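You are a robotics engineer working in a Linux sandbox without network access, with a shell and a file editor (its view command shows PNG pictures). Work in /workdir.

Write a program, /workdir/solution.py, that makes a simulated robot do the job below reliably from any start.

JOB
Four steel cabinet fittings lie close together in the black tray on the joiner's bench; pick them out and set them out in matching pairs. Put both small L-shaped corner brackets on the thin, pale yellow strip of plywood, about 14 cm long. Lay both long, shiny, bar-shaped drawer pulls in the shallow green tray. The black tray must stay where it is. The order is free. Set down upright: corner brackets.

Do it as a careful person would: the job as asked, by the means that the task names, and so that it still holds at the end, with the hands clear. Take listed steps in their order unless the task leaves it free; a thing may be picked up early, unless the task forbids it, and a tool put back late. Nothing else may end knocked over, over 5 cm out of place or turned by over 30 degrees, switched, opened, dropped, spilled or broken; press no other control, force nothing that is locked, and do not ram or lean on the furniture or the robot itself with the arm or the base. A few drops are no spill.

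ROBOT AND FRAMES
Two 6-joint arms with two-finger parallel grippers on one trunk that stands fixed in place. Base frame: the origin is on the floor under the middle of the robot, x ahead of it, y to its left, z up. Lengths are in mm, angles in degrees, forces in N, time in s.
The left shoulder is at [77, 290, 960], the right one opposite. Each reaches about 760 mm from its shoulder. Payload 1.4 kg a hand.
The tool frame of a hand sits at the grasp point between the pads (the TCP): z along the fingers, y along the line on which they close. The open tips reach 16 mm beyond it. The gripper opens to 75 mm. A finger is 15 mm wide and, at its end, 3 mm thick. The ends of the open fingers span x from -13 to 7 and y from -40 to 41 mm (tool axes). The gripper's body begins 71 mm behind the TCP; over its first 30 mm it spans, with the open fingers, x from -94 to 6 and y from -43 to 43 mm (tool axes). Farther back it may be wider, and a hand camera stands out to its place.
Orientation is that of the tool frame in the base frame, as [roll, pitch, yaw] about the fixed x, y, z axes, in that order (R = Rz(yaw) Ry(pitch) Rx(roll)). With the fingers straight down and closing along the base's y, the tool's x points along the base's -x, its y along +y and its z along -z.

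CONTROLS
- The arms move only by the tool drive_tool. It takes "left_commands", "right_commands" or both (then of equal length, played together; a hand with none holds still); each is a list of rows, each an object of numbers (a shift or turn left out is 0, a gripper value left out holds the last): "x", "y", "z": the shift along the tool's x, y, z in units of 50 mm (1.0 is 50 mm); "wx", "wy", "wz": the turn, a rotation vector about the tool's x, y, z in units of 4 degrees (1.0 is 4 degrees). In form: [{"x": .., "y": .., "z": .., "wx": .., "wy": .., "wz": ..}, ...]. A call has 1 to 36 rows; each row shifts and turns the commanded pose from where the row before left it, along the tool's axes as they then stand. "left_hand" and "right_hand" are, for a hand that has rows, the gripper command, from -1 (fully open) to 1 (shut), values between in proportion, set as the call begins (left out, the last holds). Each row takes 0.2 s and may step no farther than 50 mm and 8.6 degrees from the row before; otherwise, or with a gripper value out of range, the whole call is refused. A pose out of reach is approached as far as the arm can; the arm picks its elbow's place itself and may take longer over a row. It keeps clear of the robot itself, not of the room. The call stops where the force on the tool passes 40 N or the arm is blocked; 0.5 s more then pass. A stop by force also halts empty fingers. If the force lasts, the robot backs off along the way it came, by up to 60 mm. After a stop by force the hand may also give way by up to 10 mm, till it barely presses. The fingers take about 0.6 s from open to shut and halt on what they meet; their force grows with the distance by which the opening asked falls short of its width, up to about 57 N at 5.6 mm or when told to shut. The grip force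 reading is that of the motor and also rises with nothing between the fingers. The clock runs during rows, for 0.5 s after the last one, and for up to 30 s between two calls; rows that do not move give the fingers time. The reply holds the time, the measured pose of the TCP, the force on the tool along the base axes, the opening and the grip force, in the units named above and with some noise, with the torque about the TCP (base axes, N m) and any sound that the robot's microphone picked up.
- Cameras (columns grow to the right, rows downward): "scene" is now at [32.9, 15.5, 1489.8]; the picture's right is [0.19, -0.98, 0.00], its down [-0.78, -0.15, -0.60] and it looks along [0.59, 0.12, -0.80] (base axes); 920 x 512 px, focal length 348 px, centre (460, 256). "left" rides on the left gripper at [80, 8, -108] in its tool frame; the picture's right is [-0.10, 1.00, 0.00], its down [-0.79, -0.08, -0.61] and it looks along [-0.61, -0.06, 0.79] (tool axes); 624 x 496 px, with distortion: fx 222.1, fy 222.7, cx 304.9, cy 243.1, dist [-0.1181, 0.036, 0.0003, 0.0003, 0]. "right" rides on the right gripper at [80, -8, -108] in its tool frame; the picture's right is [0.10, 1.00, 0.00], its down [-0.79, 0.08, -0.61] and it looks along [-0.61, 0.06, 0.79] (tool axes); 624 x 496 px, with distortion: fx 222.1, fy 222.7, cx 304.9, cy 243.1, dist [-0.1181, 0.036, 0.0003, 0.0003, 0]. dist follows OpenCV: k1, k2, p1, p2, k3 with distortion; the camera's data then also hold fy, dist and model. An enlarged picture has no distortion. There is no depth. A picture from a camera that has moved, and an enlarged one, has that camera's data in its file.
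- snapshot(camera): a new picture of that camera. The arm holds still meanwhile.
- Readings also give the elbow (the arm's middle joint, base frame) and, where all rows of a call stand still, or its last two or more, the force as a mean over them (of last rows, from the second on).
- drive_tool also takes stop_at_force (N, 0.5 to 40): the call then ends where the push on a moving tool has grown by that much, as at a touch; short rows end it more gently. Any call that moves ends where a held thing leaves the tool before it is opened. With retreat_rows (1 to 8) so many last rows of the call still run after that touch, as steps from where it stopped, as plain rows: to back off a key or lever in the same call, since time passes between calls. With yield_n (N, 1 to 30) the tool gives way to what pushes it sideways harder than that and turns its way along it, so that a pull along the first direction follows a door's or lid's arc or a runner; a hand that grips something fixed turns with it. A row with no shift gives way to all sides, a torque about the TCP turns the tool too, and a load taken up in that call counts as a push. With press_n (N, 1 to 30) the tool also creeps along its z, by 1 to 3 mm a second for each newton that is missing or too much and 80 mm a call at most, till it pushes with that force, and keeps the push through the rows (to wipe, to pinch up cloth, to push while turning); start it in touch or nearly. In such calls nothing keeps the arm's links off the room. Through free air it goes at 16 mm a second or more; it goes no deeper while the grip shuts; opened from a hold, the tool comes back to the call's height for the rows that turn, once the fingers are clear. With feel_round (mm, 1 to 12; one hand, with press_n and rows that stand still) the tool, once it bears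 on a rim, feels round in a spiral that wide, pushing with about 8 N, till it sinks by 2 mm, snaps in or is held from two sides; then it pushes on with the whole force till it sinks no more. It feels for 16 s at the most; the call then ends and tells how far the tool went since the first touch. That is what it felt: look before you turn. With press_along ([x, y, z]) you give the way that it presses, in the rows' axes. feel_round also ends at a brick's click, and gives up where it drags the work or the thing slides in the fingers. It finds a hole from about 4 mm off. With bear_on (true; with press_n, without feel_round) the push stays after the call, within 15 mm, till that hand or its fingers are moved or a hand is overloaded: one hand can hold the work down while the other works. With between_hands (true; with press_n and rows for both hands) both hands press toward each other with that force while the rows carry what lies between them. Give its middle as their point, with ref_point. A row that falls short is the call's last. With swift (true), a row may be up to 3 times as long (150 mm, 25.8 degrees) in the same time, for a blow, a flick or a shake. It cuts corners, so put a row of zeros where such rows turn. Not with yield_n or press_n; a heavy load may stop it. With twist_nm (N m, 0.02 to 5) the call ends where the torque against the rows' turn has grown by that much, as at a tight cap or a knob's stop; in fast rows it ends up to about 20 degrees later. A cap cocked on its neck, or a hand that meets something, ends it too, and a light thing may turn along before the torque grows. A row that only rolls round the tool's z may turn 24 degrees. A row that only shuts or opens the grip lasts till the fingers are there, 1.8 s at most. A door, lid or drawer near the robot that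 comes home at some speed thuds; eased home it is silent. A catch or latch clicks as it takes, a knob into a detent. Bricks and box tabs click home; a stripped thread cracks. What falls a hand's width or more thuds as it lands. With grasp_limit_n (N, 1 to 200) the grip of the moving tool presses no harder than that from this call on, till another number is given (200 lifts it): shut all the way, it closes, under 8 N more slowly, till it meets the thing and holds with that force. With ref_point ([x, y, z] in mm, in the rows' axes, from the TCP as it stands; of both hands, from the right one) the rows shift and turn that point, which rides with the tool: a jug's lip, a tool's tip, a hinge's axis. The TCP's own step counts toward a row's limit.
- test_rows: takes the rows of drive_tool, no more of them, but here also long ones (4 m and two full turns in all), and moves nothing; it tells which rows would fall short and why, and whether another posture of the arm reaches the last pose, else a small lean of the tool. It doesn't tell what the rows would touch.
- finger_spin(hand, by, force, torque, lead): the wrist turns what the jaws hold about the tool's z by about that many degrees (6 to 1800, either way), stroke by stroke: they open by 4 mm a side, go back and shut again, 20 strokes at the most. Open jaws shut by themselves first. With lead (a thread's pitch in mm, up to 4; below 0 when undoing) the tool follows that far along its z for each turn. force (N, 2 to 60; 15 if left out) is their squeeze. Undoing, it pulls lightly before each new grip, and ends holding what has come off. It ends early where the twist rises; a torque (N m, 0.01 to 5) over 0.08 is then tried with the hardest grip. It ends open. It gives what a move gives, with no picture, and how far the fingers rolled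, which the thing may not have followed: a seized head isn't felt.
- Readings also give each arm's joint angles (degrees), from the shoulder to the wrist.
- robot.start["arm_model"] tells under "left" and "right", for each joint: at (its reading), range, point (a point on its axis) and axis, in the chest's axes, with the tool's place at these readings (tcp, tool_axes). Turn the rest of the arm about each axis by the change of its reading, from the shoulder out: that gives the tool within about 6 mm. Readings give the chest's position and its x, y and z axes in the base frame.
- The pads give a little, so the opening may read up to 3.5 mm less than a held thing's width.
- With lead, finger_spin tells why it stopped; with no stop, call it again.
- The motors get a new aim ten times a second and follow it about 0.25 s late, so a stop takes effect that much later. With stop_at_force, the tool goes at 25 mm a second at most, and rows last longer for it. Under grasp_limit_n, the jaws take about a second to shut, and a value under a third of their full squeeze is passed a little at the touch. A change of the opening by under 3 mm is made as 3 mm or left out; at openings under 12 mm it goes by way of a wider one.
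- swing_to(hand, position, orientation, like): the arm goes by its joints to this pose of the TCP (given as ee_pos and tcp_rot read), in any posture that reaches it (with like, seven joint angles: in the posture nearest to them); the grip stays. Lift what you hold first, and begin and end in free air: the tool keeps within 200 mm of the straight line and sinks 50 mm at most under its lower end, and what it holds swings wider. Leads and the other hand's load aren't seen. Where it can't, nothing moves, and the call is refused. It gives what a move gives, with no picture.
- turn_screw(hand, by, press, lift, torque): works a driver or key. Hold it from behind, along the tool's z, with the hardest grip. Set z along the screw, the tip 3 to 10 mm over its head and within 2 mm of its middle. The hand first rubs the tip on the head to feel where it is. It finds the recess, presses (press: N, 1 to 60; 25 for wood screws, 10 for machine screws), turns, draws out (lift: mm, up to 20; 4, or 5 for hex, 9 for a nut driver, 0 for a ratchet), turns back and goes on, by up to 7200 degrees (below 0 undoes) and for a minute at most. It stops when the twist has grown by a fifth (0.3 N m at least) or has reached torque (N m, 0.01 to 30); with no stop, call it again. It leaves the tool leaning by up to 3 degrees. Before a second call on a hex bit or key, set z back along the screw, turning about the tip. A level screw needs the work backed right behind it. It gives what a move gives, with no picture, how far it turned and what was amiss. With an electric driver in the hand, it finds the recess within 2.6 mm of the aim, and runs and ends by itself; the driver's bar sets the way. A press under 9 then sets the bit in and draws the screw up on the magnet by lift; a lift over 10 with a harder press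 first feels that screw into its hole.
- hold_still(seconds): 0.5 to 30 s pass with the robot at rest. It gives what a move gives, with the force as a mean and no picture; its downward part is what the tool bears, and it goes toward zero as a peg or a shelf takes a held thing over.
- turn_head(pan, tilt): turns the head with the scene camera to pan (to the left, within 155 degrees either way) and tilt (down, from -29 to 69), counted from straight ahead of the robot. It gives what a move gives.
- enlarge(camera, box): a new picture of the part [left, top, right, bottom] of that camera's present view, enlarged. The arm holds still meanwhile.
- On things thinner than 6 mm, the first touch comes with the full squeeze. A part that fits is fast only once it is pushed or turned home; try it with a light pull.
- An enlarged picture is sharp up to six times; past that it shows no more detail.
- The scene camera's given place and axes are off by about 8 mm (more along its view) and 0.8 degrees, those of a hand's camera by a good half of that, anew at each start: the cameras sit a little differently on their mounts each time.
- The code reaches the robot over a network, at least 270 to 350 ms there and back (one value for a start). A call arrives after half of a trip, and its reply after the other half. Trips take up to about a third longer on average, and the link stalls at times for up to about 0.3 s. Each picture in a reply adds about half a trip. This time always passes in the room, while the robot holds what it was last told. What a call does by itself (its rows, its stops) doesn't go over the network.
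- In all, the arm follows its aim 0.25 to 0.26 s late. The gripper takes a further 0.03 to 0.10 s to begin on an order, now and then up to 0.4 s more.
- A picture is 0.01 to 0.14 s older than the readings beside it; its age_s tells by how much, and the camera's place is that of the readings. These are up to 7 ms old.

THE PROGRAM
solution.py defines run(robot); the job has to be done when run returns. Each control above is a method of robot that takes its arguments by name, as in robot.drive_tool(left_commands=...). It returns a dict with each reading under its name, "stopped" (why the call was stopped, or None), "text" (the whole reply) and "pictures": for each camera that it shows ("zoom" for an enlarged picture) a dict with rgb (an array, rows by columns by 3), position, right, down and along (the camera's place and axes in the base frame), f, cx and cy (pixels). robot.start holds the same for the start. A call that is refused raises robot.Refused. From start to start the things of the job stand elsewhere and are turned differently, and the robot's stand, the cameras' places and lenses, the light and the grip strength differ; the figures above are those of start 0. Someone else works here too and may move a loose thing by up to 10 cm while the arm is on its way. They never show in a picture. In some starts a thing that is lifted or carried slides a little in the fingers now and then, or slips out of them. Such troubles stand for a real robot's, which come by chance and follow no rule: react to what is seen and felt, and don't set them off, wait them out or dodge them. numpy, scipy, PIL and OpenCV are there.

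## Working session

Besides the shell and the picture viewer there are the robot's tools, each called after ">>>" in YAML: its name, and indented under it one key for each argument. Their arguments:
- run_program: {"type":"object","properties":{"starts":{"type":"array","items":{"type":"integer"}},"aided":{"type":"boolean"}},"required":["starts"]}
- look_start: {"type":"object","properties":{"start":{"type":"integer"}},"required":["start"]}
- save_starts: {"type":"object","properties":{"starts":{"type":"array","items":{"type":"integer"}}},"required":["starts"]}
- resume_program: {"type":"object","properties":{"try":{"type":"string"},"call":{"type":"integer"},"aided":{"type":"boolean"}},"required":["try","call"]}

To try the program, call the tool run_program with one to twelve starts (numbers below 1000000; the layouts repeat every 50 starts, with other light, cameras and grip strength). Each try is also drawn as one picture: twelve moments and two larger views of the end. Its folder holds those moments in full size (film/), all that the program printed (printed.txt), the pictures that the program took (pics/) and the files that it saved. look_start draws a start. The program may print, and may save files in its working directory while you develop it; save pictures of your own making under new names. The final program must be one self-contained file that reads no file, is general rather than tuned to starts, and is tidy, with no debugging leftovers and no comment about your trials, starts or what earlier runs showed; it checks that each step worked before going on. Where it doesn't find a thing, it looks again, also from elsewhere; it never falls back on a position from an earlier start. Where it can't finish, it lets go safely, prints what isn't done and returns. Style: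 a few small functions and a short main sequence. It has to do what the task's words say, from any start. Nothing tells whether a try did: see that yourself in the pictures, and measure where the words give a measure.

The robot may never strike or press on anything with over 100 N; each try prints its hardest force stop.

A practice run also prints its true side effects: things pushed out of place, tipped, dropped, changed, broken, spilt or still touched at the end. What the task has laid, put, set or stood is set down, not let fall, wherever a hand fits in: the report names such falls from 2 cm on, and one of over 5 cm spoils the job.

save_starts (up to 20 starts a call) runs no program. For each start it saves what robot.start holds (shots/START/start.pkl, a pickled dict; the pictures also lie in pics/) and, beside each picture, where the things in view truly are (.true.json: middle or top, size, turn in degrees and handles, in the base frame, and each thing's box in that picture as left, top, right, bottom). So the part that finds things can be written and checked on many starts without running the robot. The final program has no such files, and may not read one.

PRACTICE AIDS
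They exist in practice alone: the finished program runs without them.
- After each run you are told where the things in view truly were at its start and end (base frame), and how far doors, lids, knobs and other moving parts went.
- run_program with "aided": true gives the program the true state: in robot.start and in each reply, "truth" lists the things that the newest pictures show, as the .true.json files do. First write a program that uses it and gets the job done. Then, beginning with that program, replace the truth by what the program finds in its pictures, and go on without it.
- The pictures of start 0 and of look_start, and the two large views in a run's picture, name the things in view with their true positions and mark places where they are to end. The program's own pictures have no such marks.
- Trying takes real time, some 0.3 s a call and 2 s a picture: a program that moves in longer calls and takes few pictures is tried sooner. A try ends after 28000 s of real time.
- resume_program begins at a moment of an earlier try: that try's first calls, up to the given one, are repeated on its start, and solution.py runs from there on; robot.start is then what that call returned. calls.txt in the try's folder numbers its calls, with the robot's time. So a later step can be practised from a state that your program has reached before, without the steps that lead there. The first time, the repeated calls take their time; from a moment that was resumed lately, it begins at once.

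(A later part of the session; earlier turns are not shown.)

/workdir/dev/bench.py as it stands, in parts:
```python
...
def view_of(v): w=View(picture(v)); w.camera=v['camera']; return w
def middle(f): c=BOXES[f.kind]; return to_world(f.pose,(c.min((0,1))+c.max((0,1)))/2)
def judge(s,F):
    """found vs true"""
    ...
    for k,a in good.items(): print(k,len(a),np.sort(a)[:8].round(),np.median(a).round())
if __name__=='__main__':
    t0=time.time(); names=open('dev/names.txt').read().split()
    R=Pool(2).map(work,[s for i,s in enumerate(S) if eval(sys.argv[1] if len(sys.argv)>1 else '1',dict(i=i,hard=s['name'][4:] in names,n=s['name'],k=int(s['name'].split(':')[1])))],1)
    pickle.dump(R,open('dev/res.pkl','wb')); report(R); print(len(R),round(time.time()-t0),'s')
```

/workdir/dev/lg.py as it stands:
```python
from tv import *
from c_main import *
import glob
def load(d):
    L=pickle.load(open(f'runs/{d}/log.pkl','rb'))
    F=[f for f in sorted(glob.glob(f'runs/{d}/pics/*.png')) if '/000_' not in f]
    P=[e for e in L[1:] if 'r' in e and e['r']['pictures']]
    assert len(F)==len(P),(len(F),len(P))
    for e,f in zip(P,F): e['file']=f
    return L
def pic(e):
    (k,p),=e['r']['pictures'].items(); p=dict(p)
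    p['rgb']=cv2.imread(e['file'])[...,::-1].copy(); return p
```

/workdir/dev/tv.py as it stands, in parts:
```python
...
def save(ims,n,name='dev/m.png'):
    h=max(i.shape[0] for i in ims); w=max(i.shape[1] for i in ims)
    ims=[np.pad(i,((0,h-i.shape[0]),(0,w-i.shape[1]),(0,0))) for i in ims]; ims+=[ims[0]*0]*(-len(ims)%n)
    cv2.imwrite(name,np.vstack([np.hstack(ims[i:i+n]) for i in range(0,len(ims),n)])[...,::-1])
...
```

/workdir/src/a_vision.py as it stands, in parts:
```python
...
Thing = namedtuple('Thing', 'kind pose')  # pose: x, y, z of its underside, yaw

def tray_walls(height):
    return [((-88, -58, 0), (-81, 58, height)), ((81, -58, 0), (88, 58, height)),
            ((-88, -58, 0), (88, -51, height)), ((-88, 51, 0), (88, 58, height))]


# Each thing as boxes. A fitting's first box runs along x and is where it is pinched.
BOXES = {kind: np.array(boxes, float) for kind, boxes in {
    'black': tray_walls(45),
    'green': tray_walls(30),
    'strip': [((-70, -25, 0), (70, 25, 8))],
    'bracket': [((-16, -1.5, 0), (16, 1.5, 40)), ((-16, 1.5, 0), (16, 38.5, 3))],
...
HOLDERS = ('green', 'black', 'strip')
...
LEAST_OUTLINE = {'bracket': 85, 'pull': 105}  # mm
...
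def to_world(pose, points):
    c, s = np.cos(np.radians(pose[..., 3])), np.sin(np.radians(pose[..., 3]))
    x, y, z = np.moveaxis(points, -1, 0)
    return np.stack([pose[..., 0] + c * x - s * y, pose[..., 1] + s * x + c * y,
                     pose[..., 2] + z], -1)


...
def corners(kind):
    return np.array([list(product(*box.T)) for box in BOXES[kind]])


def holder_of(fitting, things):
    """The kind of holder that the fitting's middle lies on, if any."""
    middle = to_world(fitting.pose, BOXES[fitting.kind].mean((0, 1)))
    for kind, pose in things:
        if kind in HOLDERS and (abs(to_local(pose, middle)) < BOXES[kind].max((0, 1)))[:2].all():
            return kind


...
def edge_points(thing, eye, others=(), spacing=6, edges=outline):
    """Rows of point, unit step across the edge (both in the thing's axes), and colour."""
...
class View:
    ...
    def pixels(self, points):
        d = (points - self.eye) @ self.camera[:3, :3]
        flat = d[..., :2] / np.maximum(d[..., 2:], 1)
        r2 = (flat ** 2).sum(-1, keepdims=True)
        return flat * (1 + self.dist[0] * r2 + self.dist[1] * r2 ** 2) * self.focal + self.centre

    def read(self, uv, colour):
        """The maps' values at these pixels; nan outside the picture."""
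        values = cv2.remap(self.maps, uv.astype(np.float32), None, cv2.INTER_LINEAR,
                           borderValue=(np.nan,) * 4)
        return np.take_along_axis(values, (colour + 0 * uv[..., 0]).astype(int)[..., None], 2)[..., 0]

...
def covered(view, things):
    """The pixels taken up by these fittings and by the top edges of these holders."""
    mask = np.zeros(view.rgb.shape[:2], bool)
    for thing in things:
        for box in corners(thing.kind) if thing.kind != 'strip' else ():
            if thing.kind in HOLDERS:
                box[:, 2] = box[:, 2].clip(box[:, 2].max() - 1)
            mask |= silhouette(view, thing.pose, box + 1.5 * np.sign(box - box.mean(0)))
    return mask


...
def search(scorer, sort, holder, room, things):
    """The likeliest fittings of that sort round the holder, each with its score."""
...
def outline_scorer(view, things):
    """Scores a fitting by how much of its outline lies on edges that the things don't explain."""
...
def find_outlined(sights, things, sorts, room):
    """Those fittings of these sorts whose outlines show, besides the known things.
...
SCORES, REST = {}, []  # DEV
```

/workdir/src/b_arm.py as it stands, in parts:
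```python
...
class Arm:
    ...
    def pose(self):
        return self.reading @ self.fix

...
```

```bash
cd /workdir && for i in $(seq 57); do [ -s dev/bench.out ] && break; sleep 10; done; cat dev/bench.out; ps aux | grep bench.py | head -4
```

```text
155536:0 MISS bra [547, -52, 824] t0 ('bracket', 85, -12) ('bracket', 160, 46)
155536:4 MISS pul [639, 38, 813] t141 ('pull', 160, 46)
155536:5 MISS pul [646, 36, 813] t141 ('pull', 160, 33)
155536:6 MISS pul [640, 37, 813] t141 ('pull', 160, 25)
264109:4 pull/None a114 e9 t178
264109:5 MISS pul [542, 69, 805] t178 ('pull', 160, 83)
264109:6 MISS pul [538, 72, 805] t178
348820:2 pull/black a1157 e11 t2 MISS pul [480, 115, 820] t178 ('bracket', 85, 20) ('pull', 160, 13)
348820:3 pull/black a1161 e11 t2 MISS pul [479, 116, 820] t178 ('pull', 160, 14)
348820:4 pull/black a1161 e12 t2 upturned pull/black a458 e7 t178
348820:5 pull/black a1171 e10 t2 upturned pull/black a478 e6 t178
262150:2 lying bracket/None a138 e1 t90 ('lying bracket', 85, -29)
262150:3 lying bracket/None a137 e1 t90 ('lying bracket', 85, -13)
262150:4 lying bracket/None a138 e0 t90 ('bracket', 85, -23)
262150:5 lying bracket/None a144 e2 t90 ('bracket', 85, -19)
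262150:6 lying bracket/None a132 e1 t90 ('lying bracket', 85, 3)
489240:1 bracket/strip a88 e178 t0 MISS bra [498, 56, 824] t0
489240:2 bracket/strip a86 e178 t0 MISS bra [498, 56, 824] t0
489240:3 MISS pul [559, 155, 805] t178 ('bracket', 85, 74) ('pull', 160, 77)
489240:4 MISS pul [558, 155, 805] t178 ('pull', 160, 78)
489240:5 MISS pul [560, 160, 805] t178
489240:6 MISS pul [559, 155, 805] t178
55372:2 upturned pull/black a508 e6 t113 ('lying bracket', 85, 49)
55372:3 upturned pull/black a515 e5 t112 ('lying bracket', 85, 52)
55372:4 upturned pull/black a591 e3 t90 ('bracket', 85, 52)
55372:5 upturned pull/black a586 e3 t90
55372:6 MISS pul [528, 127, 834] t90 ('upturned pull', 160, 83)
55372:7 MISS pul [526, 129, 834] t90
55372:8 MISS pul [523, 128, 834] t90
814651:0 MISS bra [499, -41, 824] t0 ('lying bracket', 85, -14) ('bracket', 160, 65)
945662:3 MISS bra [526, -70, 806] t144 ('bracket', 85, 9) ('lying bracket', 160, 17)
945662:4 MISS bra [524, -69, 806] t144 ('bracket', 85, 2) ('lying bracket', 160, 18)
945662:5 MISS bra [532, -66, 806] t144 ('bracket', 85, 9) ('lying bracket', 160, 39)
945662:6 MISS bra [528, -66, 806] t144 ('bracket', 85, 15) ('lying bracket', 160, 32)
700103:1 bracket/strip a87 e24 t45 ('bracket', 85, 83)
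700103:2 lying bracket/strip a89 e18 t45 ('bracket', 85, 82)
700142:1 MISS bra [301, -424, 987] t27 ('lying bracket', 85, -27) ('lying bracket', 160, 24)
700209:1 MISS bra [512, 21, 829] t52 ('bracket', 85, 12) ('bracket', 160, 14)
700213:1 MISS bra [506, -37, 828] t60 ('bracket', 85, -19) ('bracket', 160, 80)
700213:2 MISS bra [512, -40, 828] t62 ('lying bracket', 85, -28) ('bracket', 160, 29)
700213:3 MISS bra [512, -40, 828] t60 ('bracket', 85, -29) ('lying bracket', 160, 33)
700213:4 MISS bra [511, -40, 828] t60 ('bracket', 85, -30) ('lying bracket', 160, 27)
700218:1 MISS bra [498, 13, 824] t0 ('lying bracket', 85, -20) ('lying bracket', 160, 18)
700218:2 MISS bra [500, 12, 824] t0 ('lying bracket', 85, -33) ('lying bracket', 160, 19)
700240:3 MISS bra [290, -427, 986] t24 ('lying bracket', 85, 1) ('lying bracket', 160, -2)
rejected [(82, 'bracket', 85, '700103:2'), (83, 'bracket', 85, '700103:1'), (83, 'bracket', 85, '990181:0'), (83, 'pull', 160, '264109:5'), (83, 'upturned pull', 160, '55372:6')]
('pull', 'black') 333 [565. 610. 610. 632. 752. 762. 763. 769.] 1134.0
('bracket', 'black') 294 [ 90. 135. 159. 159. 161. 161. 163. 172.] 472.0
('pull', 'green') 344 [1110. 1133. 1134. 1141. 1146. 1158. 1161. 1163.] 1226.0
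('bracket', 'strip') 353 [100. 103. 103. 105. 106. 106. 106. 107.] 138.0
('bracket', None) 31 [104. 114. 114. 122. 122. 125. 127. 132.] 149.0
('lying bracket', None) 5 [132. 137. 138. 138. 144.] 138.0
('upturned pull', 'black') 3 [515. 586. 591.] 586.0
351 1905 s
agent     8212  0.0  0.0   4324  2648 ?        S    12:56   0:00 grep bench.py
```

```bash
cd /workdir && python3 - <<'E'
s=open('src/a_vision.py').read()
a=s.index("def tray_walls("); b=s.index("# Each thing as boxes")
s=s[:a]+'''def walls(x, y, width, height):
    return [((-x, -y, 0), (width - x, y, height)), ((x - width, -y, 0), (x, y, height)),
            ((-x, -y, 0), (x, width - y, height)), ((-x, y - width, 0), (x, y, height))]


'''+s[b:]
s=s.replace("tray_walls(45)","walls(88, 58, 7, 45)").replace("tray_walls(30)","walls(88, 58, 7, 30)").replace("[((-70, -25, 0), (70, 25, 8))],","walls(70, 25, .5, 8),  # its sides")
s=s.replace("""        for box in corners(thing.kind) if thing.kind != 'strip' else ():
            if thing.kind in HOLDERS:
                box[:, 2] = box[:, 2].clip(box[:, 2].max() - 1)""","""        for box in corners(thing.kind):
            if thing.kind in HOLDERS:
                box[:, 2] = box[:, 2].clip(box[:, 2].max() - 7)""").replace("by the top edges of these holders","by the rims of these holders")
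open('src/a_vision.py','w').write(s)
E
cat > dev/bs.py <<'E'
from bench import *
old={r[0]:r for r in pickle.load(open('dev/res.pkl','rb'))}
def work(s):
    vs=sorted(s['views'],key=lambda v:HOLDERS.index(v['holder'][0])); H=[Thing(*v['holder']) for v in vs]; A.REST.clear(); A.LEAST_OUTLINE['bracket']=60
    F=find_outlined([(view_of(vs[2]),H[2])],H,['bracket']*2,(85,50)); out,T=judge(s,F)
    miss=[t for t in T if t[0]=='bracket' and abs(t[1][2]-828)<1.5 and holder_of(Thing('strip',np.r_[t[1],0]),H)=='strip']
    return s['name'][4:],[(round(A.SCORES[id(f)][0]),e,t and t[3]) for f,e,t in out],[r[2] for r in A.REST if r[2]<60],miss
def hard(s):
    n,F,T,rest=old[s['name']]
    return any(f[1]=='strip' and f[2]<115 for f in F) or any(r[1]==85 and r[2]>50 for r in rest)
if __name__=='__main__':
    R=Pool(2).map(work,[s for i,s in enumerate(S) if hard(s) or i%10==0],1); print(len(R))
    print('good',sorted((f[0],n) for n,F,_,_ in R for f in F if f[1]<6)[:10],np.median([f[0] for n,F,_,_ in R for f in F if f[1]<6]))
    print('bad',sorted((f[0],round(f[1]),f[2],n) for n,F,_,_ in R for f in F if f[1]>=6)[::-1][:10])
    print('rejected',sorted((x,n) for n,_,r,_ in R for x in r)[::-1][:8]); print('miss',[n for n,_,_,m in R if m])
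E
timeout 570 python3 dev/bs.py
```

```text
70
good [(67, '264109:3'), (67, '990181:3'), (69, '990181:8'), (70, '990181:1'), (73, '990181:2'), (73, '990181:7'), (75, '700111:6'), (77, '700042:5'), (78, '700042:4'), (79, '264109:3')] 99.0
bad [(80, 24, 45, '700103:2'), (80, 24, 45, '700103:1')]
rejected [(59, '155536:4'), (56, '700218:5'), (56, '700209:4'), (55, '155536:3'), (54, '155536:6'), (52, '814651:5'), (51, '990181:6'), (35, '617702:3')]
miss ['155536:3', '155536:4', '155536:6', '814651:5', '990181:6', '700209:4', '700218:5']
```

```bash
cd /workdir && cat > dev/ov2.py <<'E'
from bench import *
cov=A.covered; ims=[]
for a in sys.argv[1:]:
    s=next(s for s in S if s['name'][4:]==a); vs=sorted(s['views'],key=lambda v:HOLDERS.index(v['holder'][0])); H=[Thing(*v['holder']) for v in vs]; v=view_of(vs[2])
    A.covered=lambda view,things: cov(view,[t for t in things if t.kind!='strip'])
    C=sorted(search(outline_scorer(v,H),'bracket',H[2],(85,50),H),key=lambda c:-c[0]); print(a,[(round(c[0]),c[1].kind[:3]) for c in C[:5]])
    im=v.rgb.astype(np.uint8).copy(); raw=im.copy(); raw[cov(v,H)]//=2
    F=[C[0][1]]+[c[1] for c in C if np.linalg.norm(middle(c[1])-middle(C[0][1]))>40][:1]
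    for t,col in zip(F,((255,0,0),(0,0,255))):
        for u in v.pixels(to_world(t.pose,edge_points(t,v.eye,[t],3,contours)[:,:3])): cv2.circle(im,tuple(u.round().astype(int).tolist()),1,col,-1)
    u=v.pixels(H[2].pose[:3]+[0,0,15]).astype(int); x,y=np.clip(u-200,0,[520,112]); ims+=[cv2.resize(i[y:y+400,x:x+400],None,fx=.8,fy=.8) for i in (raw,im)]
save(ims,4)
E
python3 dev/ov2.py 489240:1 990181:0 155536:4 700218:5 814651:5 990181:6
```

```text
489240:1 [(125, 'bra'), (72, 'lyi'), (64, 'bra'), (63, 'lyi'), (62, 'bra')]
990181:0 [(55, 'bra'), (50, 'bra'), (37, 'lyi'), (36, 'lyi'), (34, 'lyi')]
155536:4 [(111, 'bra'), (107, 'bra'), (105, 'bra'), (62, 'lyi'), (46, 'bra')]
700218:5 [(126, 'bra'), (121, 'bra'), (38, 'lyi'), (34, 'lyi'), (32, 'bra')]
814651:5 [(175, 'bra'), (175, 'bra'), (113, 'bra'), (35, 'bra'), (28, 'bra')]
990181:6 [(134, 'bra'), (66, 'bra'), (65, 'bra'), (56, 'lyi'), (46, 'bra')]
```

View /workdir/dev/m.png

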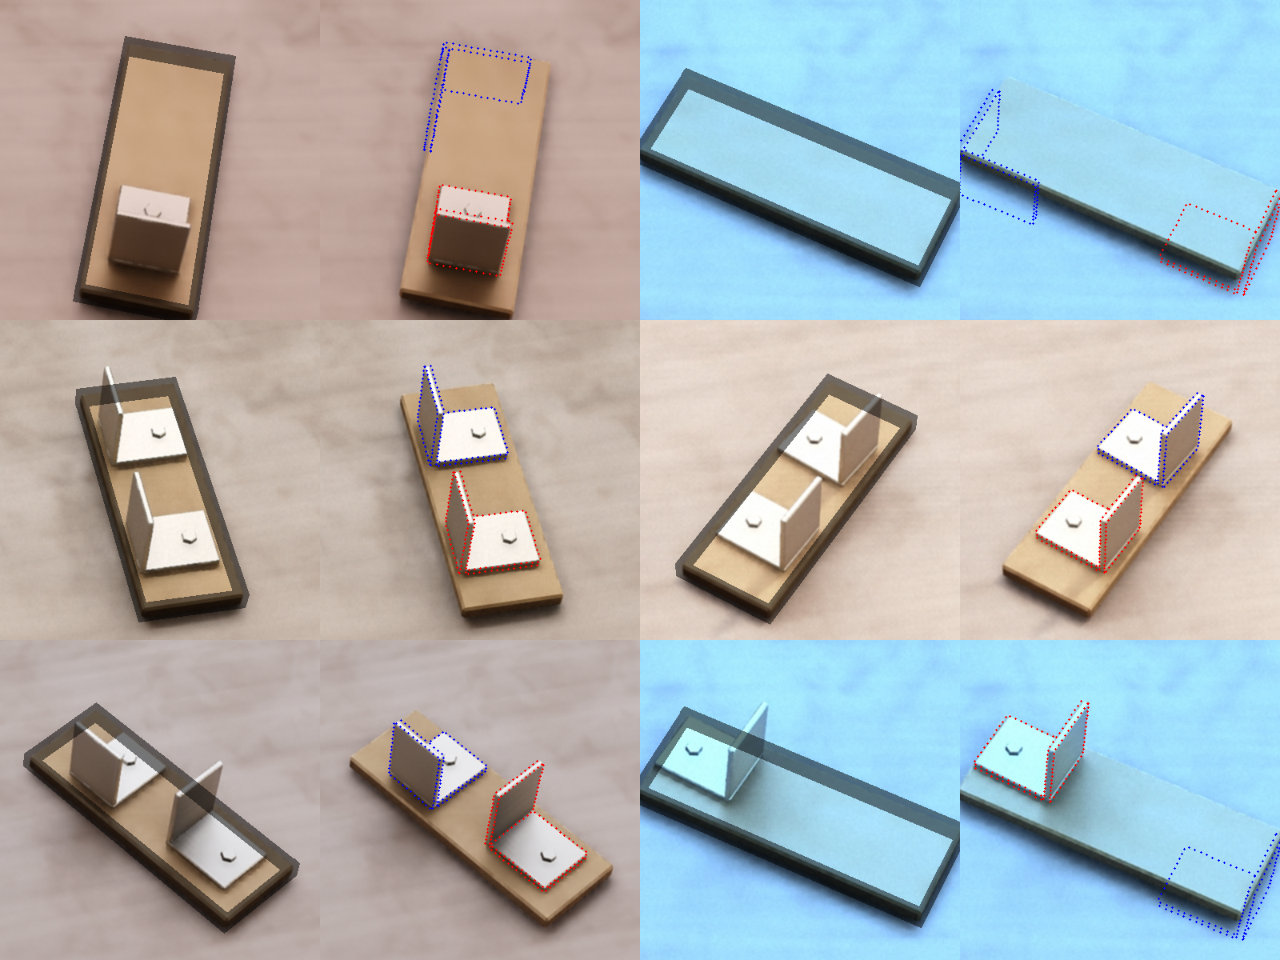

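```bash
cd /workdir && wc -l src/*.py && cat src/a_vision.py
```

```text
  512 src/a_vision.py
  310 src/b_arm.py
  224 src/c_main.py
 1046 total
"""Sorts the fittings out of the black tray: brackets onto the strip, pulls into the green tray.

The head camera maps the bench by fitting models of the things to enlarged pictures. The same
fit, on a hand camera's picture, tells where that hand truly is. Units: mm and degrees.
"""
from collections import Counter, namedtuple
from contextlib import suppress
from copy import copy
from functools import cached_property
from itertools import combinations, product

import cv2
import numpy as np
from scipy.spatial.transform import Rotation

BENCH = 800.0
WORK_AREA = (260, -360, 820, 360)  # x and y from, x and y to
DARK, GREEN, YELLOW, PALE = range(4)
X, Y, Z = np.eye(3)
RANDOM = np.random.default_rng(0)

Thing = namedtuple('Thing', 'kind pose')  # pose: x, y, z of its underside, yaw


def walls(x, y, width, height):
    return [((-x, -y, 0), (width - x, y, height)), ((x - width, -y, 0), (x, y, height)),
            ((-x, -y, 0), (x, width - y, height)), ((-x, y - width, 0), (x, y, height))]


# Each thing as boxes. A fitting's first box runs along x and is where it is pinched.
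BOXES = {kind: np.array(boxes, float) for kind, boxes in {
    'black': walls(88, 58, 7, 45),
    'green': walls(88, 58, 7, 30),
    'strip': walls(70, 25, .5, 8),  # its sides
    'bracket': [((-16, -1.5, 0), (16, 1.5, 40)), ((-16, 1.5, 0), (16, 38.5, 3))],
    'lying bracket': [((-20, -1.5, 0), (20, 1.5, 32)), ((17, 1.5, 0), (20, 38.5, 32))],
    'pull': [((-60, -5.5, 0), (60, 5.5, 10.3)),
             ((-49, 5.5, 0), (-40, 28.5, 9.4)), ((40, 5.5, 0), (49, 28.5, 9.4))],
    'upturned pull': [((-60, -5.5, 0), (60, 5.5, 10.3)),
                      ((-49, -4.5, 10.3), (-40, 4.5, 34)), ((40, -4.5, 10.3), (49, 4.5, 34))],
}.items()}
BOXES['tipped bracket'] = BOXES['bracket']  # stands on the leg without the screw
SORT = {kind: kind.split()[-1] for kind in BOXES if kind not in ('black', 'green', 'strip')}
GOAL = {'bracket': 'strip', 'pull': 'green'}
THICKNESS = {'bracket': 3, 'pull': 11}
COLOUR = {'black': DARK, 'green': GREEN, 'strip': YELLOW}
FLOOR = {'black': 4, 'green': 4, 'strip': 8, None: 0}
HOLDERS = ('green', 'black', 'strip')
LOOKS = {'bracket': ('bracket', 'lying bracket'), 'pull': ('pull', 'upturned pull')}
LEAST_SHEEN = {'pull': 400, 'upturned pull': 450, 'bracket': 90, 'lying bracket': 200}  # mm squared
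LEAST_OUTLINE = {'bracket': 85, 'pull': 105}  # mm
# Outline of one open finger as the hand camera sees it: from, to, outward (tool axes).
FINGER_OUTLINE = [((7, 37.5, 16), (-4, 37.5, 16), Z), ((-4, 37.5, 16), (-19, 37.5, -1), Z - X),
                  ((7.5, 40.2, 15), (7.5, 43.8, -8), Y), ((7.5, 37.5, 16), (7.5, 40, 16), Z)]


class Setback(Exception):
    """A step did not work out."""


def highest(scored):
    """Of pairs of a score and a thing, the one with the highest score."""
    return max(scored, key=lambda pair: pair[0])


def without(things, others):
    return [thing for thing in things if not any(thing is other for other in others)]


# ---------------------------------------------------------------- geometry

def turn(rotvec):
    return Rotation.from_rotvec(rotvec, degrees=True).as_matrix()


def frame(position=(0, 0, 0), axes=np.eye(3)):
    return np.block([[axes, np.reshape(position, (3, 1))], [np.zeros(3), 1]])


def to_world(pose, points):
    c, s = np.cos(np.radians(pose[..., 3])), np.sin(np.radians(pose[..., 3]))
    x, y, z = np.moveaxis(points, -1, 0)
    return np.stack([pose[..., 0] + c * x - s * y, pose[..., 1] + s * x + c * y,
                     pose[..., 2] + z], -1)


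def to_local(pose, points):
    return (points - pose[:3]) @ turn(pose[3] * Z)


def displaced(points, steps, pivot):
    """The points under each step, which is a shift and a turn about the pivot."""
    return (points - pivot) @ turn(steps[:, 3:6]).transpose(0, 2, 1) + pivot + steps[:, None, :3]


def hidden(points, eye, thing, margin=-.2):
    """Which points the thing hides from the eye."""
    start = to_local(thing.pose, eye)
    ray = to_local(thing.pose, points)[:, None, None] - start + 1e-9
    hits = (BOXES[thing.kind] + [[-margin], [margin]] - start) / ray
    enter, leave = hits.min(2).max(2), hits.max(2).min(2)
    return ((enter < leave) & (enter < 1) & (leave > 0)).any(1)


def corners(kind):
    return np.array([list(product(*box.T)) for box in BOXES[kind]])


def holder_of(fitting, things):
    """The kind of holder that the fitting's middle lies on, if any."""
    middle = to_world(fitting.pose, BOXES[fitting.kind].mean((0, 1)))
    for kind, pose in things:
        if kind in HOLDERS and (abs(to_local(pose, middle)) < BOXES[kind].max((0, 1)))[:2].all():
            return kind


# ---------------------------------------------------------------- edge models

def top_faces(kind):
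    """Middle and half size of a fitting's upward faces; a pull's rods are six-sided."""
    for low, high in BOXES[kind]:
        half = (high - low) / 2 * (X + Y)
        yield high - half, np.where((SORT[kind] == 'pull') & (half < 6), half / 2, half)


def outline(kind, eye):
    """The edges that the eye sees: from, to, a colour, and the way in which that colour fades."""
    if kind == 'fingers':
        for (a, b, out), side in product(FINGER_OUTLINE, (X + Y + Z, X - Y + Z)):
            yield a * side, b * side, DARK, out * side
    elif kind in COLOUR:
        for out in (X, -X, Y, -Y):
            size = np.array([70, 25, 0] if kind == 'strip' else [85, 55, 0])
            half, along = abs(size @ out), (size - 5) * (X + Y - abs(out))
            for offset, z, colour, sign in side_edges(kind, eye @ out - half, eye[2]):
                middle = out * (half + offset) + z * Z
                yield middle - along, middle + along, colour, sign * out
            for corner in (out * half + along * size / (size - 5), out * half - along * size / (size - 5)):
                side = np.sign(corner) - out
                if kind != 'strip' and (eye - corner) @ side > 20 and (eye - corner) @ out < 0:
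                    yield corner + 2 * Z, corner + (BOXES[kind][0, 1, 2] - 12) * Z, COLOUR[kind], out
    else:
        for (middle, half), out in product(top_faces(kind), (X, -X, Y, -Y)):
            along = X + Y - abs(out)
            if half @ along > 6:
                yield middle + half * (out - along), middle + half * (out + along), PALE, out


def side_edges(kind, ahead, height):
    """Edges along one side of a holder, as offset, height, colour and sign, for an eye so placed."""
    top = BOXES[kind][0, 1, 2]
    profile = np.array([(-.3, 0), (-.3, top - .7), (-1, top)] if kind == 'strip' else
                       [(-.3, 0), (3.2, top - 8), (3.2, top - 1.3), (1.6, top)])
    slope = (profile[:, 0] - ahead) / np.maximum(height - profile[:, 1], 1)
    if kind == 'strip' and ahead > height / 5:
        yield -.3, 5.5, DARK, -1
    else:
        yield *profile[slope.argmax()], COLOUR[kind], 1
    if kind != 'strip' and ahead < -15:
        yield -4.3, top - .5, DARK, 1
    if kind == 'black' and ahead > -15:
        yield -3.6, top, DARK, 1


def contours(kind, eye):
    """Like outline, but all of a fitting's edges, whatever their colour. A pull's posts count double."""
    for i, box in enumerate(corners(kind)):
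        edges = [(a, b) for a, b in combinations(box, 2) if (a != b).sum() == 1 and abs(a - b).max() > 9]
        if SORT[kind] == 'pull':
            middle, half = box.mean(0), np.ptp(box, axis=0) / 2
            along = half * (half == half.max())
            across = np.cross(along, middle - eye)
            across *= half.min() / np.linalg.norm(across)
            ring = middle + [along + across, along - across, -along - across, across - along]
            edges = list(zip(ring, np.roll(ring, 1, 0))) * (2 if i else 1)
        yield from ((a, b, 0, np.cross(b - a, a - eye)) for a, b in edges)


def edge_points(thing, eye, others=(), spacing=6, edges=outline):
    """Rows of point, unit step across the edge (both in the thing's axes), and colour."""
    rows, near = [], to_local(thing.pose, eye)
    for a, b, colour, out in edges(thing.kind, near):
        n = int(np.linalg.norm(b - a) / spacing * (4 if thing.kind == 'fingers' else 1)) + 1
        across = np.cross(b - a, a - near)
        across *= np.sign(across @ out) / np.linalg.norm(across)
        rows += [[*(a + (b - a) * (i + .5) / n), *across, colour] for i in range(n)]
    rows = np.reshape(rows, (-1, 7))
    for other in others:
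        if other is not thing or SORT.get(thing.kind) == 'bracket':
            rows = rows[~hidden(to_world(thing.pose, rows[:, :3]), eye, other)]
    return rows


# ---------------------------------------------------------------- pictures

def slopes(values):
    return -np.array([cv2.Sobel(values, -1, *way) for way in ((1, 0), (0, 1))])


def edge_distances(du, dv, weak, strong, heeded=True):
    """For each of 16 ways of fading, the distance to the nearest such edge in quarter pixels."""
    edge = cv2.Canny(du.astype(np.int16), dv.astype(np.int16), weak, strong, L2gradient=True) > 0
    way, stack = np.arctan2(dv, du) * 8 / np.pi, []
    for k in range(16):
        free = ~(edge & heeded & (abs((way - k + 8) % 16 - 8) < 1))
        distance = cv2.distanceTransform(free.astype(np.uint8), cv2.DIST_L2, 5)[1:-1, 1:-1]
        stack.append(np.pad((np.minimum(distance, 63.75) * 4).astype(np.uint8), 1, constant_values=255))
    return np.array(stack)


class View:
    """A picture with its camera, and a map for each colour by which edges are told."""

    def __init__(self, picture, blind=None):
        self.camera = frame(picture['position'], Rotation.from_matrix(
            np.c_[picture['right'], picture['down'], picture['along']]).as_matrix())
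        self.focal = np.array([picture['f'], picture.get('fy', picture['f'])])
        self.centre = np.array([picture['cx'], picture['cy']])
        self.dist = picture.get('dist', (0, 0))
        self.rgb = cv2.GaussianBlur(picture['rgb'].astype(np.float32), (0, 0), .8)
        r, g, b = np.log(self.rgb + 25).transpose(2, 0, 1)
        yellow = (self.rgb[..., :2].min(2) - self.rgb[..., 2]) / np.percentile(self.rgb[..., 1], 80)
        self.maps = np.dstack([-g, 1.5 * np.minimum(g - (r + b) / 2, .3), 2 * yellow, b]).astype(np.float32)
        if blind is not None:
            cv2.fillConvexPoly(self.maps, blind, (np.nan,) * 4)

    @cached_property
    def distances(self):
        """For each colour and each of 16 directions of fading, the distance to the nearest such edge."""
        return np.vstack([edge_distances(*np.nan_to_num(slopes(values) * 125), 25, 45)
                          for values in self.maps.transpose(2, 0, 1)])

    @property
    def eye(self):
        return self.camera[:3, 3]

    def pixels(self, points):
        d = (points - self.eye) @ self.camera[:3, :3]
        flat = d[..., :2] / np.maximum(d[..., 2:], 1)
        r2 = (flat ** 2).sum(-1, keepdims=True)
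        return flat * (1 + self.dist[0] * r2 + self.dist[1] * r2 ** 2) * self.focal + self.centre

    def read(self, uv, colour):
        """The maps' values at these pixels; nan outside the picture."""
        values = cv2.remap(self.maps, uv.astype(np.float32), None, cv2.INTER_LINEAR,
                           borderValue=(np.nan,) * 4)
        return np.take_along_axis(values, (colour + 0 * uv[..., 0]).astype(int)[..., None], 2)[..., 0]

    def agreement(self, points, beyond, colour, grain):
        """For each set of edge points, how many lie within about grain (mm) of a like edge."""
        uv = self.pixels(points)
        du, dv = np.moveaxis(self.pixels(beyond) - uv, -1, 0)
        layer = colour.astype(int) * 16 + np.round(np.arctan2(dv, du) * 8 / np.pi).astype(int) % 16
        u, v = np.moveaxis(uv.round().clip(0, np.subtract(self.maps.shape[1::-1], 1)).astype(int), -1, 0)
        distance = self.distances[layer, v, u]
        return ((distance < 255) / (1 + (distance / 4 / grain) ** 2 / (du ** 2 + dv ** 2 + 1e-6))).sum(1)

    def match(self, poses, rows, grain):
        """The agreement of a thing's edge points, for each of these poses of it."""
        sides = (to_world(poses[:, None], rows[:, :3] + d * rows[:, 3:6]) for d in (0, 1))
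        return self.agreement(*sides, rows[:, 6], grain)

    def edges(self, uv, normal, colour, reach):
        """How far along each normal the colour falls off most steeply, and a weight for that."""
        way = np.arange(-reach - 1.5, reach + 2, .5)
        values = self.read(uv[:, None] + way[:, None] * normal[:, None], colour[:, None])
        fall = np.nan_to_num(sum(values[:, i:i - 6] - values[:, i + 4:][:, :len(way) - 6]
                                 for i in range(3)) / 3)
        best = np.argmax(fall * (1 - .4 * (way[3:-3] / reach) ** 2), 1)
        inner = np.clip(best, 1, fall.shape[1] - 2)
        a, b, c = (fall[np.arange(len(uv)), inner + d] for d in (-1, 0, 1))
        offset = way[inner + 3] + np.clip((a - c) / np.minimum(a - 2 * b + c, -1e-6), -2, 2) / 4
        return offset, np.minimum(b / .12, 1) * (b > .04) * (best == inner)


def in_batches(score, guesses, grain):
    return np.hstack([score(guesses[i:i + 5000], grain) for i in range(0, len(guesses), 5000)])


def evolve(score, guesses, jitter, grains, size=500):
    """Breeds the best guesses while the score looks ever more closely; gives the winner."""
    for grain in grains:
        best = guesses[np.argsort(-in_batches(score, guesses, grain))[:size // 10]]
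        a, b, c = RANDOM.choice(best, (3, size))
        guesses = np.vstack([best, a + (b - c) / 2 + RANDOM.normal(size=a.shape) * jitter * grain])
    return best[0]


def refine(view, things, slack, camera_slack, pivot):
    """Draws the things' edges onto the picture's by moving the things and the view's camera.

    Slacks are the expected errors, as (mm, degrees); the camera turns about the pivot.
    Gives the things, and for each the share of its edges that was found.
    """
    models = [edge_points(thing, view.eye, things) for thing in things]
    rows, owner = np.vstack(models), np.repeat(range(len(things)), [len(m) for m in models])
    poses = np.array([thing.pose for thing in things], float)
    slack = np.broadcast_to(slack, (len(things), 2))
    scale = np.r_[np.repeat(camera_slack, 3), (slack[:, [0, 0, 0, 1]] * [1, 1, 0, 1]).ravel()]
    x = np.zeros(len(scale))
    probes = np.eye(len(x) + 1, len(x), -1) / 1000

    def project(xs, points):
        steps = xs * scale
        moved = poses + steps[:, 6:].reshape(len(xs), -1, 4)
        return view.pixels(displaced(to_world(moved[:, owner], points), steps, pivot))

    for reach in (5, 4, 3, 2, 2):
        uv = project(x[None], rows[:, :3])[0]
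        normal = project(x[None], rows[:, :3] + rows[:, 3:6])[0] - uv
        normal /= np.linalg.norm(normal, axis=1)[:, None] + 1e-9
        offset, weight = view.edges(uv, normal, rows[:, 6], reach)
        for _ in range(3):
            miss = ((project(x + probes, rows[:, :3]) - uv) * normal).sum(-1) - offset
            slope = (miss[1:] - miss[0]) * 1000
            pull = slope * weight / ((reach / 3) ** 2 + miss[0] ** 2) / 2
            x -= np.linalg.solve(pull @ slope.T + np.eye(len(x)), pull @ miss[0] + x)
    in_view = np.isfinite(view.read(uv[None], DARK)[0])
    found = np.bincount(owner, weight * np.exp(-(miss[0] / 1.5) ** 2), len(things))
    step = x * scale
    shift_camera(view, step, pivot)
    return ([Thing(t.kind, pose) for t, pose in zip(things, poses + step[6:].reshape(-1, 4))],
            found / np.maximum(np.bincount(owner, in_view, len(things)), 20))


def shift_camera(view, step, pivot):
    """Moves the camera so that it sees the world as displaced by the step."""
    world = frame(pivot + step[:3], turn(step[3:6])) @ frame(-pivot)
    view.camera = np.linalg.inv(world) @ view.camera


def find_camera(view, things, slack, pivot):
    """Moves the view's camera, by about the slack (mm, degrees), till the things lie right."""
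    parts = [(thing.pose, edge_points(thing, view.eye, things, 12)) for thing in things]
    points, beyond = (np.vstack([to_world(pose, rows[:, :3] + d * rows[:, 3:6]) for pose, rows in parts])
                      for d in (0, 1))
    colour, spread = np.hstack([rows[:, 6] for _, rows in parts]), np.repeat(slack, 3)

    def score(steps, grain):
        moved = (displaced(p, steps, pivot) for p in (points, beyond))
        return view.agreement(*moved, colour, grain) - ((steps / spread) ** 2).sum(1) / 2

    step = evolve(score, RANDOM.normal(size=(3000, 6)) * spread, spread / slack[0] / 5,
                  np.geomspace(slack[0] / 2, 1, 16))
    shift_camera(view, step, pivot)


def grid(area, step, turns):
    return np.stack(np.meshgrid(np.arange(area[0], area[2], step), np.arange(area[1], area[3], step),
                                BENCH, turns), -1).reshape(-1, 4)


def peaks(scores, poses, apart, count):
    """The best few of the poses, each well apart from those before it."""
    for _ in range(count):
        best = poses[scores.argmax()]
        yield best
        scores[(np.hypot(*(poses - best)[:, :2].T) < apart)
               & (np.cos(np.radians(poses[:, 3] - best[3])) > .8)] = -np.inf


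def find_holder(view, kind, known=()):
    """The likeliest pose of a tray or of the strip in the work area, clear of the known ones."""
    rows = edge_points(Thing(kind, np.zeros(4)), 1e5 * Z, spacing=30)

    def rough(poses, grain):
        points, beyond = (to_world(poses[:, None], rows[:, :3] + d * rows[:, 3:6]) for d in (0, 1))
        outer = abs(rows[:, :2] / BOXES[kind].max((0, 1))[:2]).max(1) > .96
        facing = outer & (((view.eye - points) * (beyond - points)).sum(-1) > 60)
        points[facing, 2] = beyond[facing, 2] = BENCH
        return view.agreement(points, beyond, rows[:, 6], grain)

    def polished(pose):
        edges = edge_points(Thing(kind, pose), view.eye, known, 12)
        guesses = pose + RANDOM.normal(size=(1000, 4)) * (7, 7, 0, 5)
        pose = evolve(lambda poses, grain: view.match(poses, edges, grain), guesses,
                      (.3, .3, 0, .2), (4, 3, 2.5, 2, 2))
        return view.match(pose[None], edges, 2)[0], Thing(kind, pose)

    poses = grid(WORK_AREA, 12, np.arange(-90, 90, 10))
    for other in known:
        poses = poses[np.hypot(*(poses - other.pose)[:, :2].T) > 70]
    return highest(map(polished, peaks(in_batches(rough, poses, 7), poses, 28, 4)))[1]


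# ---------------------------------------------------------------- finding the fittings

def silhouette(view, pose, points):
    hull = cv2.convexHull(view.pixels(to_world(pose, points)).astype(np.int32))
    return cv2.fillConvexPoly(np.zeros(view.rgb.shape[:2], np.uint8), hull, 1) > 0


def covered(view, things):
    """The pixels taken up by these fittings and by the rims of these holders."""
    mask = np.zeros(view.rgb.shape[:2], bool)
    for thing in things:
        for box in corners(thing.kind):
            if thing.kind in HOLDERS:
                box[:, 2] = box[:, 2].clip(box[:, 2].max() - 7)
            mask |= silhouette(view, thing.pose, box + 1.5 * np.sign(box - box.mean(0)))
    return mask


def poses_round(holder, kind, room):
    """For each yaw, a grid of poses that keep the fitting within that room (half sizes) of the holder."""
    for yaw in range(0, 360, 10):
        poses = grid((-room[0], -room[1], *room), 4, yaw)
        reach = abs(to_world(poses[:, None], corners(kind).reshape(-1, 3))[..., :2])
        poses = poses[(reach < room).all((1, 2))]
        if len(poses):
            points = poses[:, :3] * (X + Y) + FLOOR[holder.kind] * Z
            yield np.c_[to_world(holder.pose, points), poses[:, 3] + holder.pose[3]]


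def search(scorer, sort, holder, room, things):
    """The likeliest fittings of that sort round the holder, each with its score."""
    def polished(kind, pose):
        pose = np.r_[pose[:2], BENCH + FLOOR[holder_of(Thing(kind, pose), things)], pose[3]]
        for scatter, grains in ((3, (3, 2, 2)), (1, (1, .7, .5))):
            guesses = pose + RANDOM.normal(size=(200, 4)) * scatter * (1, 1, 0, 1.5)
            pose = evolve(scorer(Thing(kind, pose)), guesses, (.3, .3, 0, .3), grains, 200)
        return scorer(Thing(kind, pose))(pose[None], .7)[0], Thing(kind, pose)

    for kind in LOOKS[sort]:
        grids = list(poses_round(holder, kind, room))
        scores = [scorer(Thing(kind, poses.mean(0)), rough=True)(poses, 3) for poses in grids]
        yield from (polished(kind, pose) for pose in peaks(np.hstack(scores), np.vstack(grids), 10, 10))


def sheen(view, tray):
    """How much each pixel in the tray's mouth looks like steel that faces upward; 0 elsewhere."""
    rgb = view.rgb / np.percentile(view.rgb[::4, ::4], 80, (0, 1))
    rgb = np.where(view.rgb > 240, rgb.max(2, keepdims=True), rgb)  # a clipped colour is brighter
    pale = 3 * rgb[..., 2] - 2 * rgb[..., :2].max(2)
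    rim = product((-80, 80), (-50, 50), [BOXES[tray.kind][0, 1, 2]])
    mouth = silhouette(view, tray.pose, np.array(list(rim)))
    floor = max(np.percentile(pale[mouth], 70) + .2, .7)
    return (np.clip((pale - floor) * 3, -1, 1.5) * mouth).astype(np.float32)


def sheen_scorer(view, evidence):
    """Scores a fitting by the evidence on its upward faces."""
    maps = evidence, cv2.dilate(evidence, np.ones((9, 9)))

    def scorer(fitting, rough=False):
        rows = []
        for middle, half in top_faces(fitting.kind):
            counts = (half[:2] // (2 if rough else 1) + 1).astype(int)
            rows += [(*(middle + half * (u, v, 0)), 4 * half[0] * half[1] / counts.prod())
                     for u, v in product(*((2 * np.arange(n) + 1) / n - 1 for n in counts))]
        rows = np.array(rows)
        rows = rows[~hidden(to_world(fitting.pose, rows[:, :3]), view.eye, fitting)]

        def score(poses, grain):
            uv = view.pixels(to_world(poses[:, None], rows[:, :3])).astype(np.float32)
            return cv2.remap(maps[grain > 2], uv, None, cv2.INTER_LINEAR) @ rows[:, 3]
        return score
    return scorer


def explain(view, evidence, tray, known, sorts):
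    """The fittings of these sorts that together explain most of the evidence, and their score."""
    if not sorts:
        return 0, []
    scorer = sheen_scorer(view, np.where(covered(view, known), np.float32(-.4), evidence))
    found = [(score, fitting) for score, fitting in search(scorer, sorts[0], tray, (85, 55), [tray])
             if score > LEAST_SHEEN[fitting.kind]]
    if not found:
        return explain(view, evidence, tray, known, [sort for sort in sorts if sort != sorts[0]])
    options, most = [], highest(found)[0]
    for score, fitting in found:
        if score >= most * (.9 if sorts.count('pull') == 2 else 1):
            more, others = explain(view, evidence, tray, known + [fitting], sorts[1:])
            options.append((score + more, [fitting] + others))
            SCORES[id(fitting)] = score, fitting  # DEV
    return highest(options)


def find_shining(view, tray, sorts):
    """Those fittings of these sorts that shine in the tray."""
    return explain(view, sheen(view, tray), tray, [], sorts)[1]


def outline_scorer(view, things):
    """Scores a fitting by how much of its outline lies on edges that the things don't explain."""
    slope = slopes(view.rgb)
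    du, dv = np.take_along_axis(slope, (slope ** 2).sum(0).argmax(2)[None, ..., None], 3)[..., 0]
    inside = np.pad(np.ones(np.subtract(du.shape, 16), bool), 8)
    stack, plain = edge_distances(du, dv, 30, 60, inside & ~covered(view, things)), copy(view)
    plain.distances = np.minimum(stack, np.roll(stack, 8, 0))

    def scorer(fitting, rough=False):
        spacing, others = (12, []) if rough else (3, things)
        rows = edge_points(fitting, view.eye, [fitting] + others, spacing, contours)
        return lambda poses, grain: (plain.match(poses, rows, grain + .5) - len(rows) / 2) * spacing
    return scorer


def find_outlined(sights, things, sorts, room):
    """Those fittings of these sorts whose outlines show, besides the known things.

    Each sight is a view, and the holder round which to seek in it.
    """
    if not sorts:
        return []
    score, fitting = highest(found for view, holder in sights for found in
                             search(outline_scorer(view, things), sorts[0], holder, room, things))
    SCORES[id(fitting)] = score, fitting; REST.append((fitting.kind, room[0], round(score)))  # DEV
    if score < LEAST_OUTLINE[sorts[0]]:
        return find_outlined(sights, things, [sort for sort in sorts if sort != sorts[0]], room)
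    return [fitting] + find_outlined(sights, things + [fitting], sorts[1:], room)
SCORES, REST = {}, []  # DEV
```

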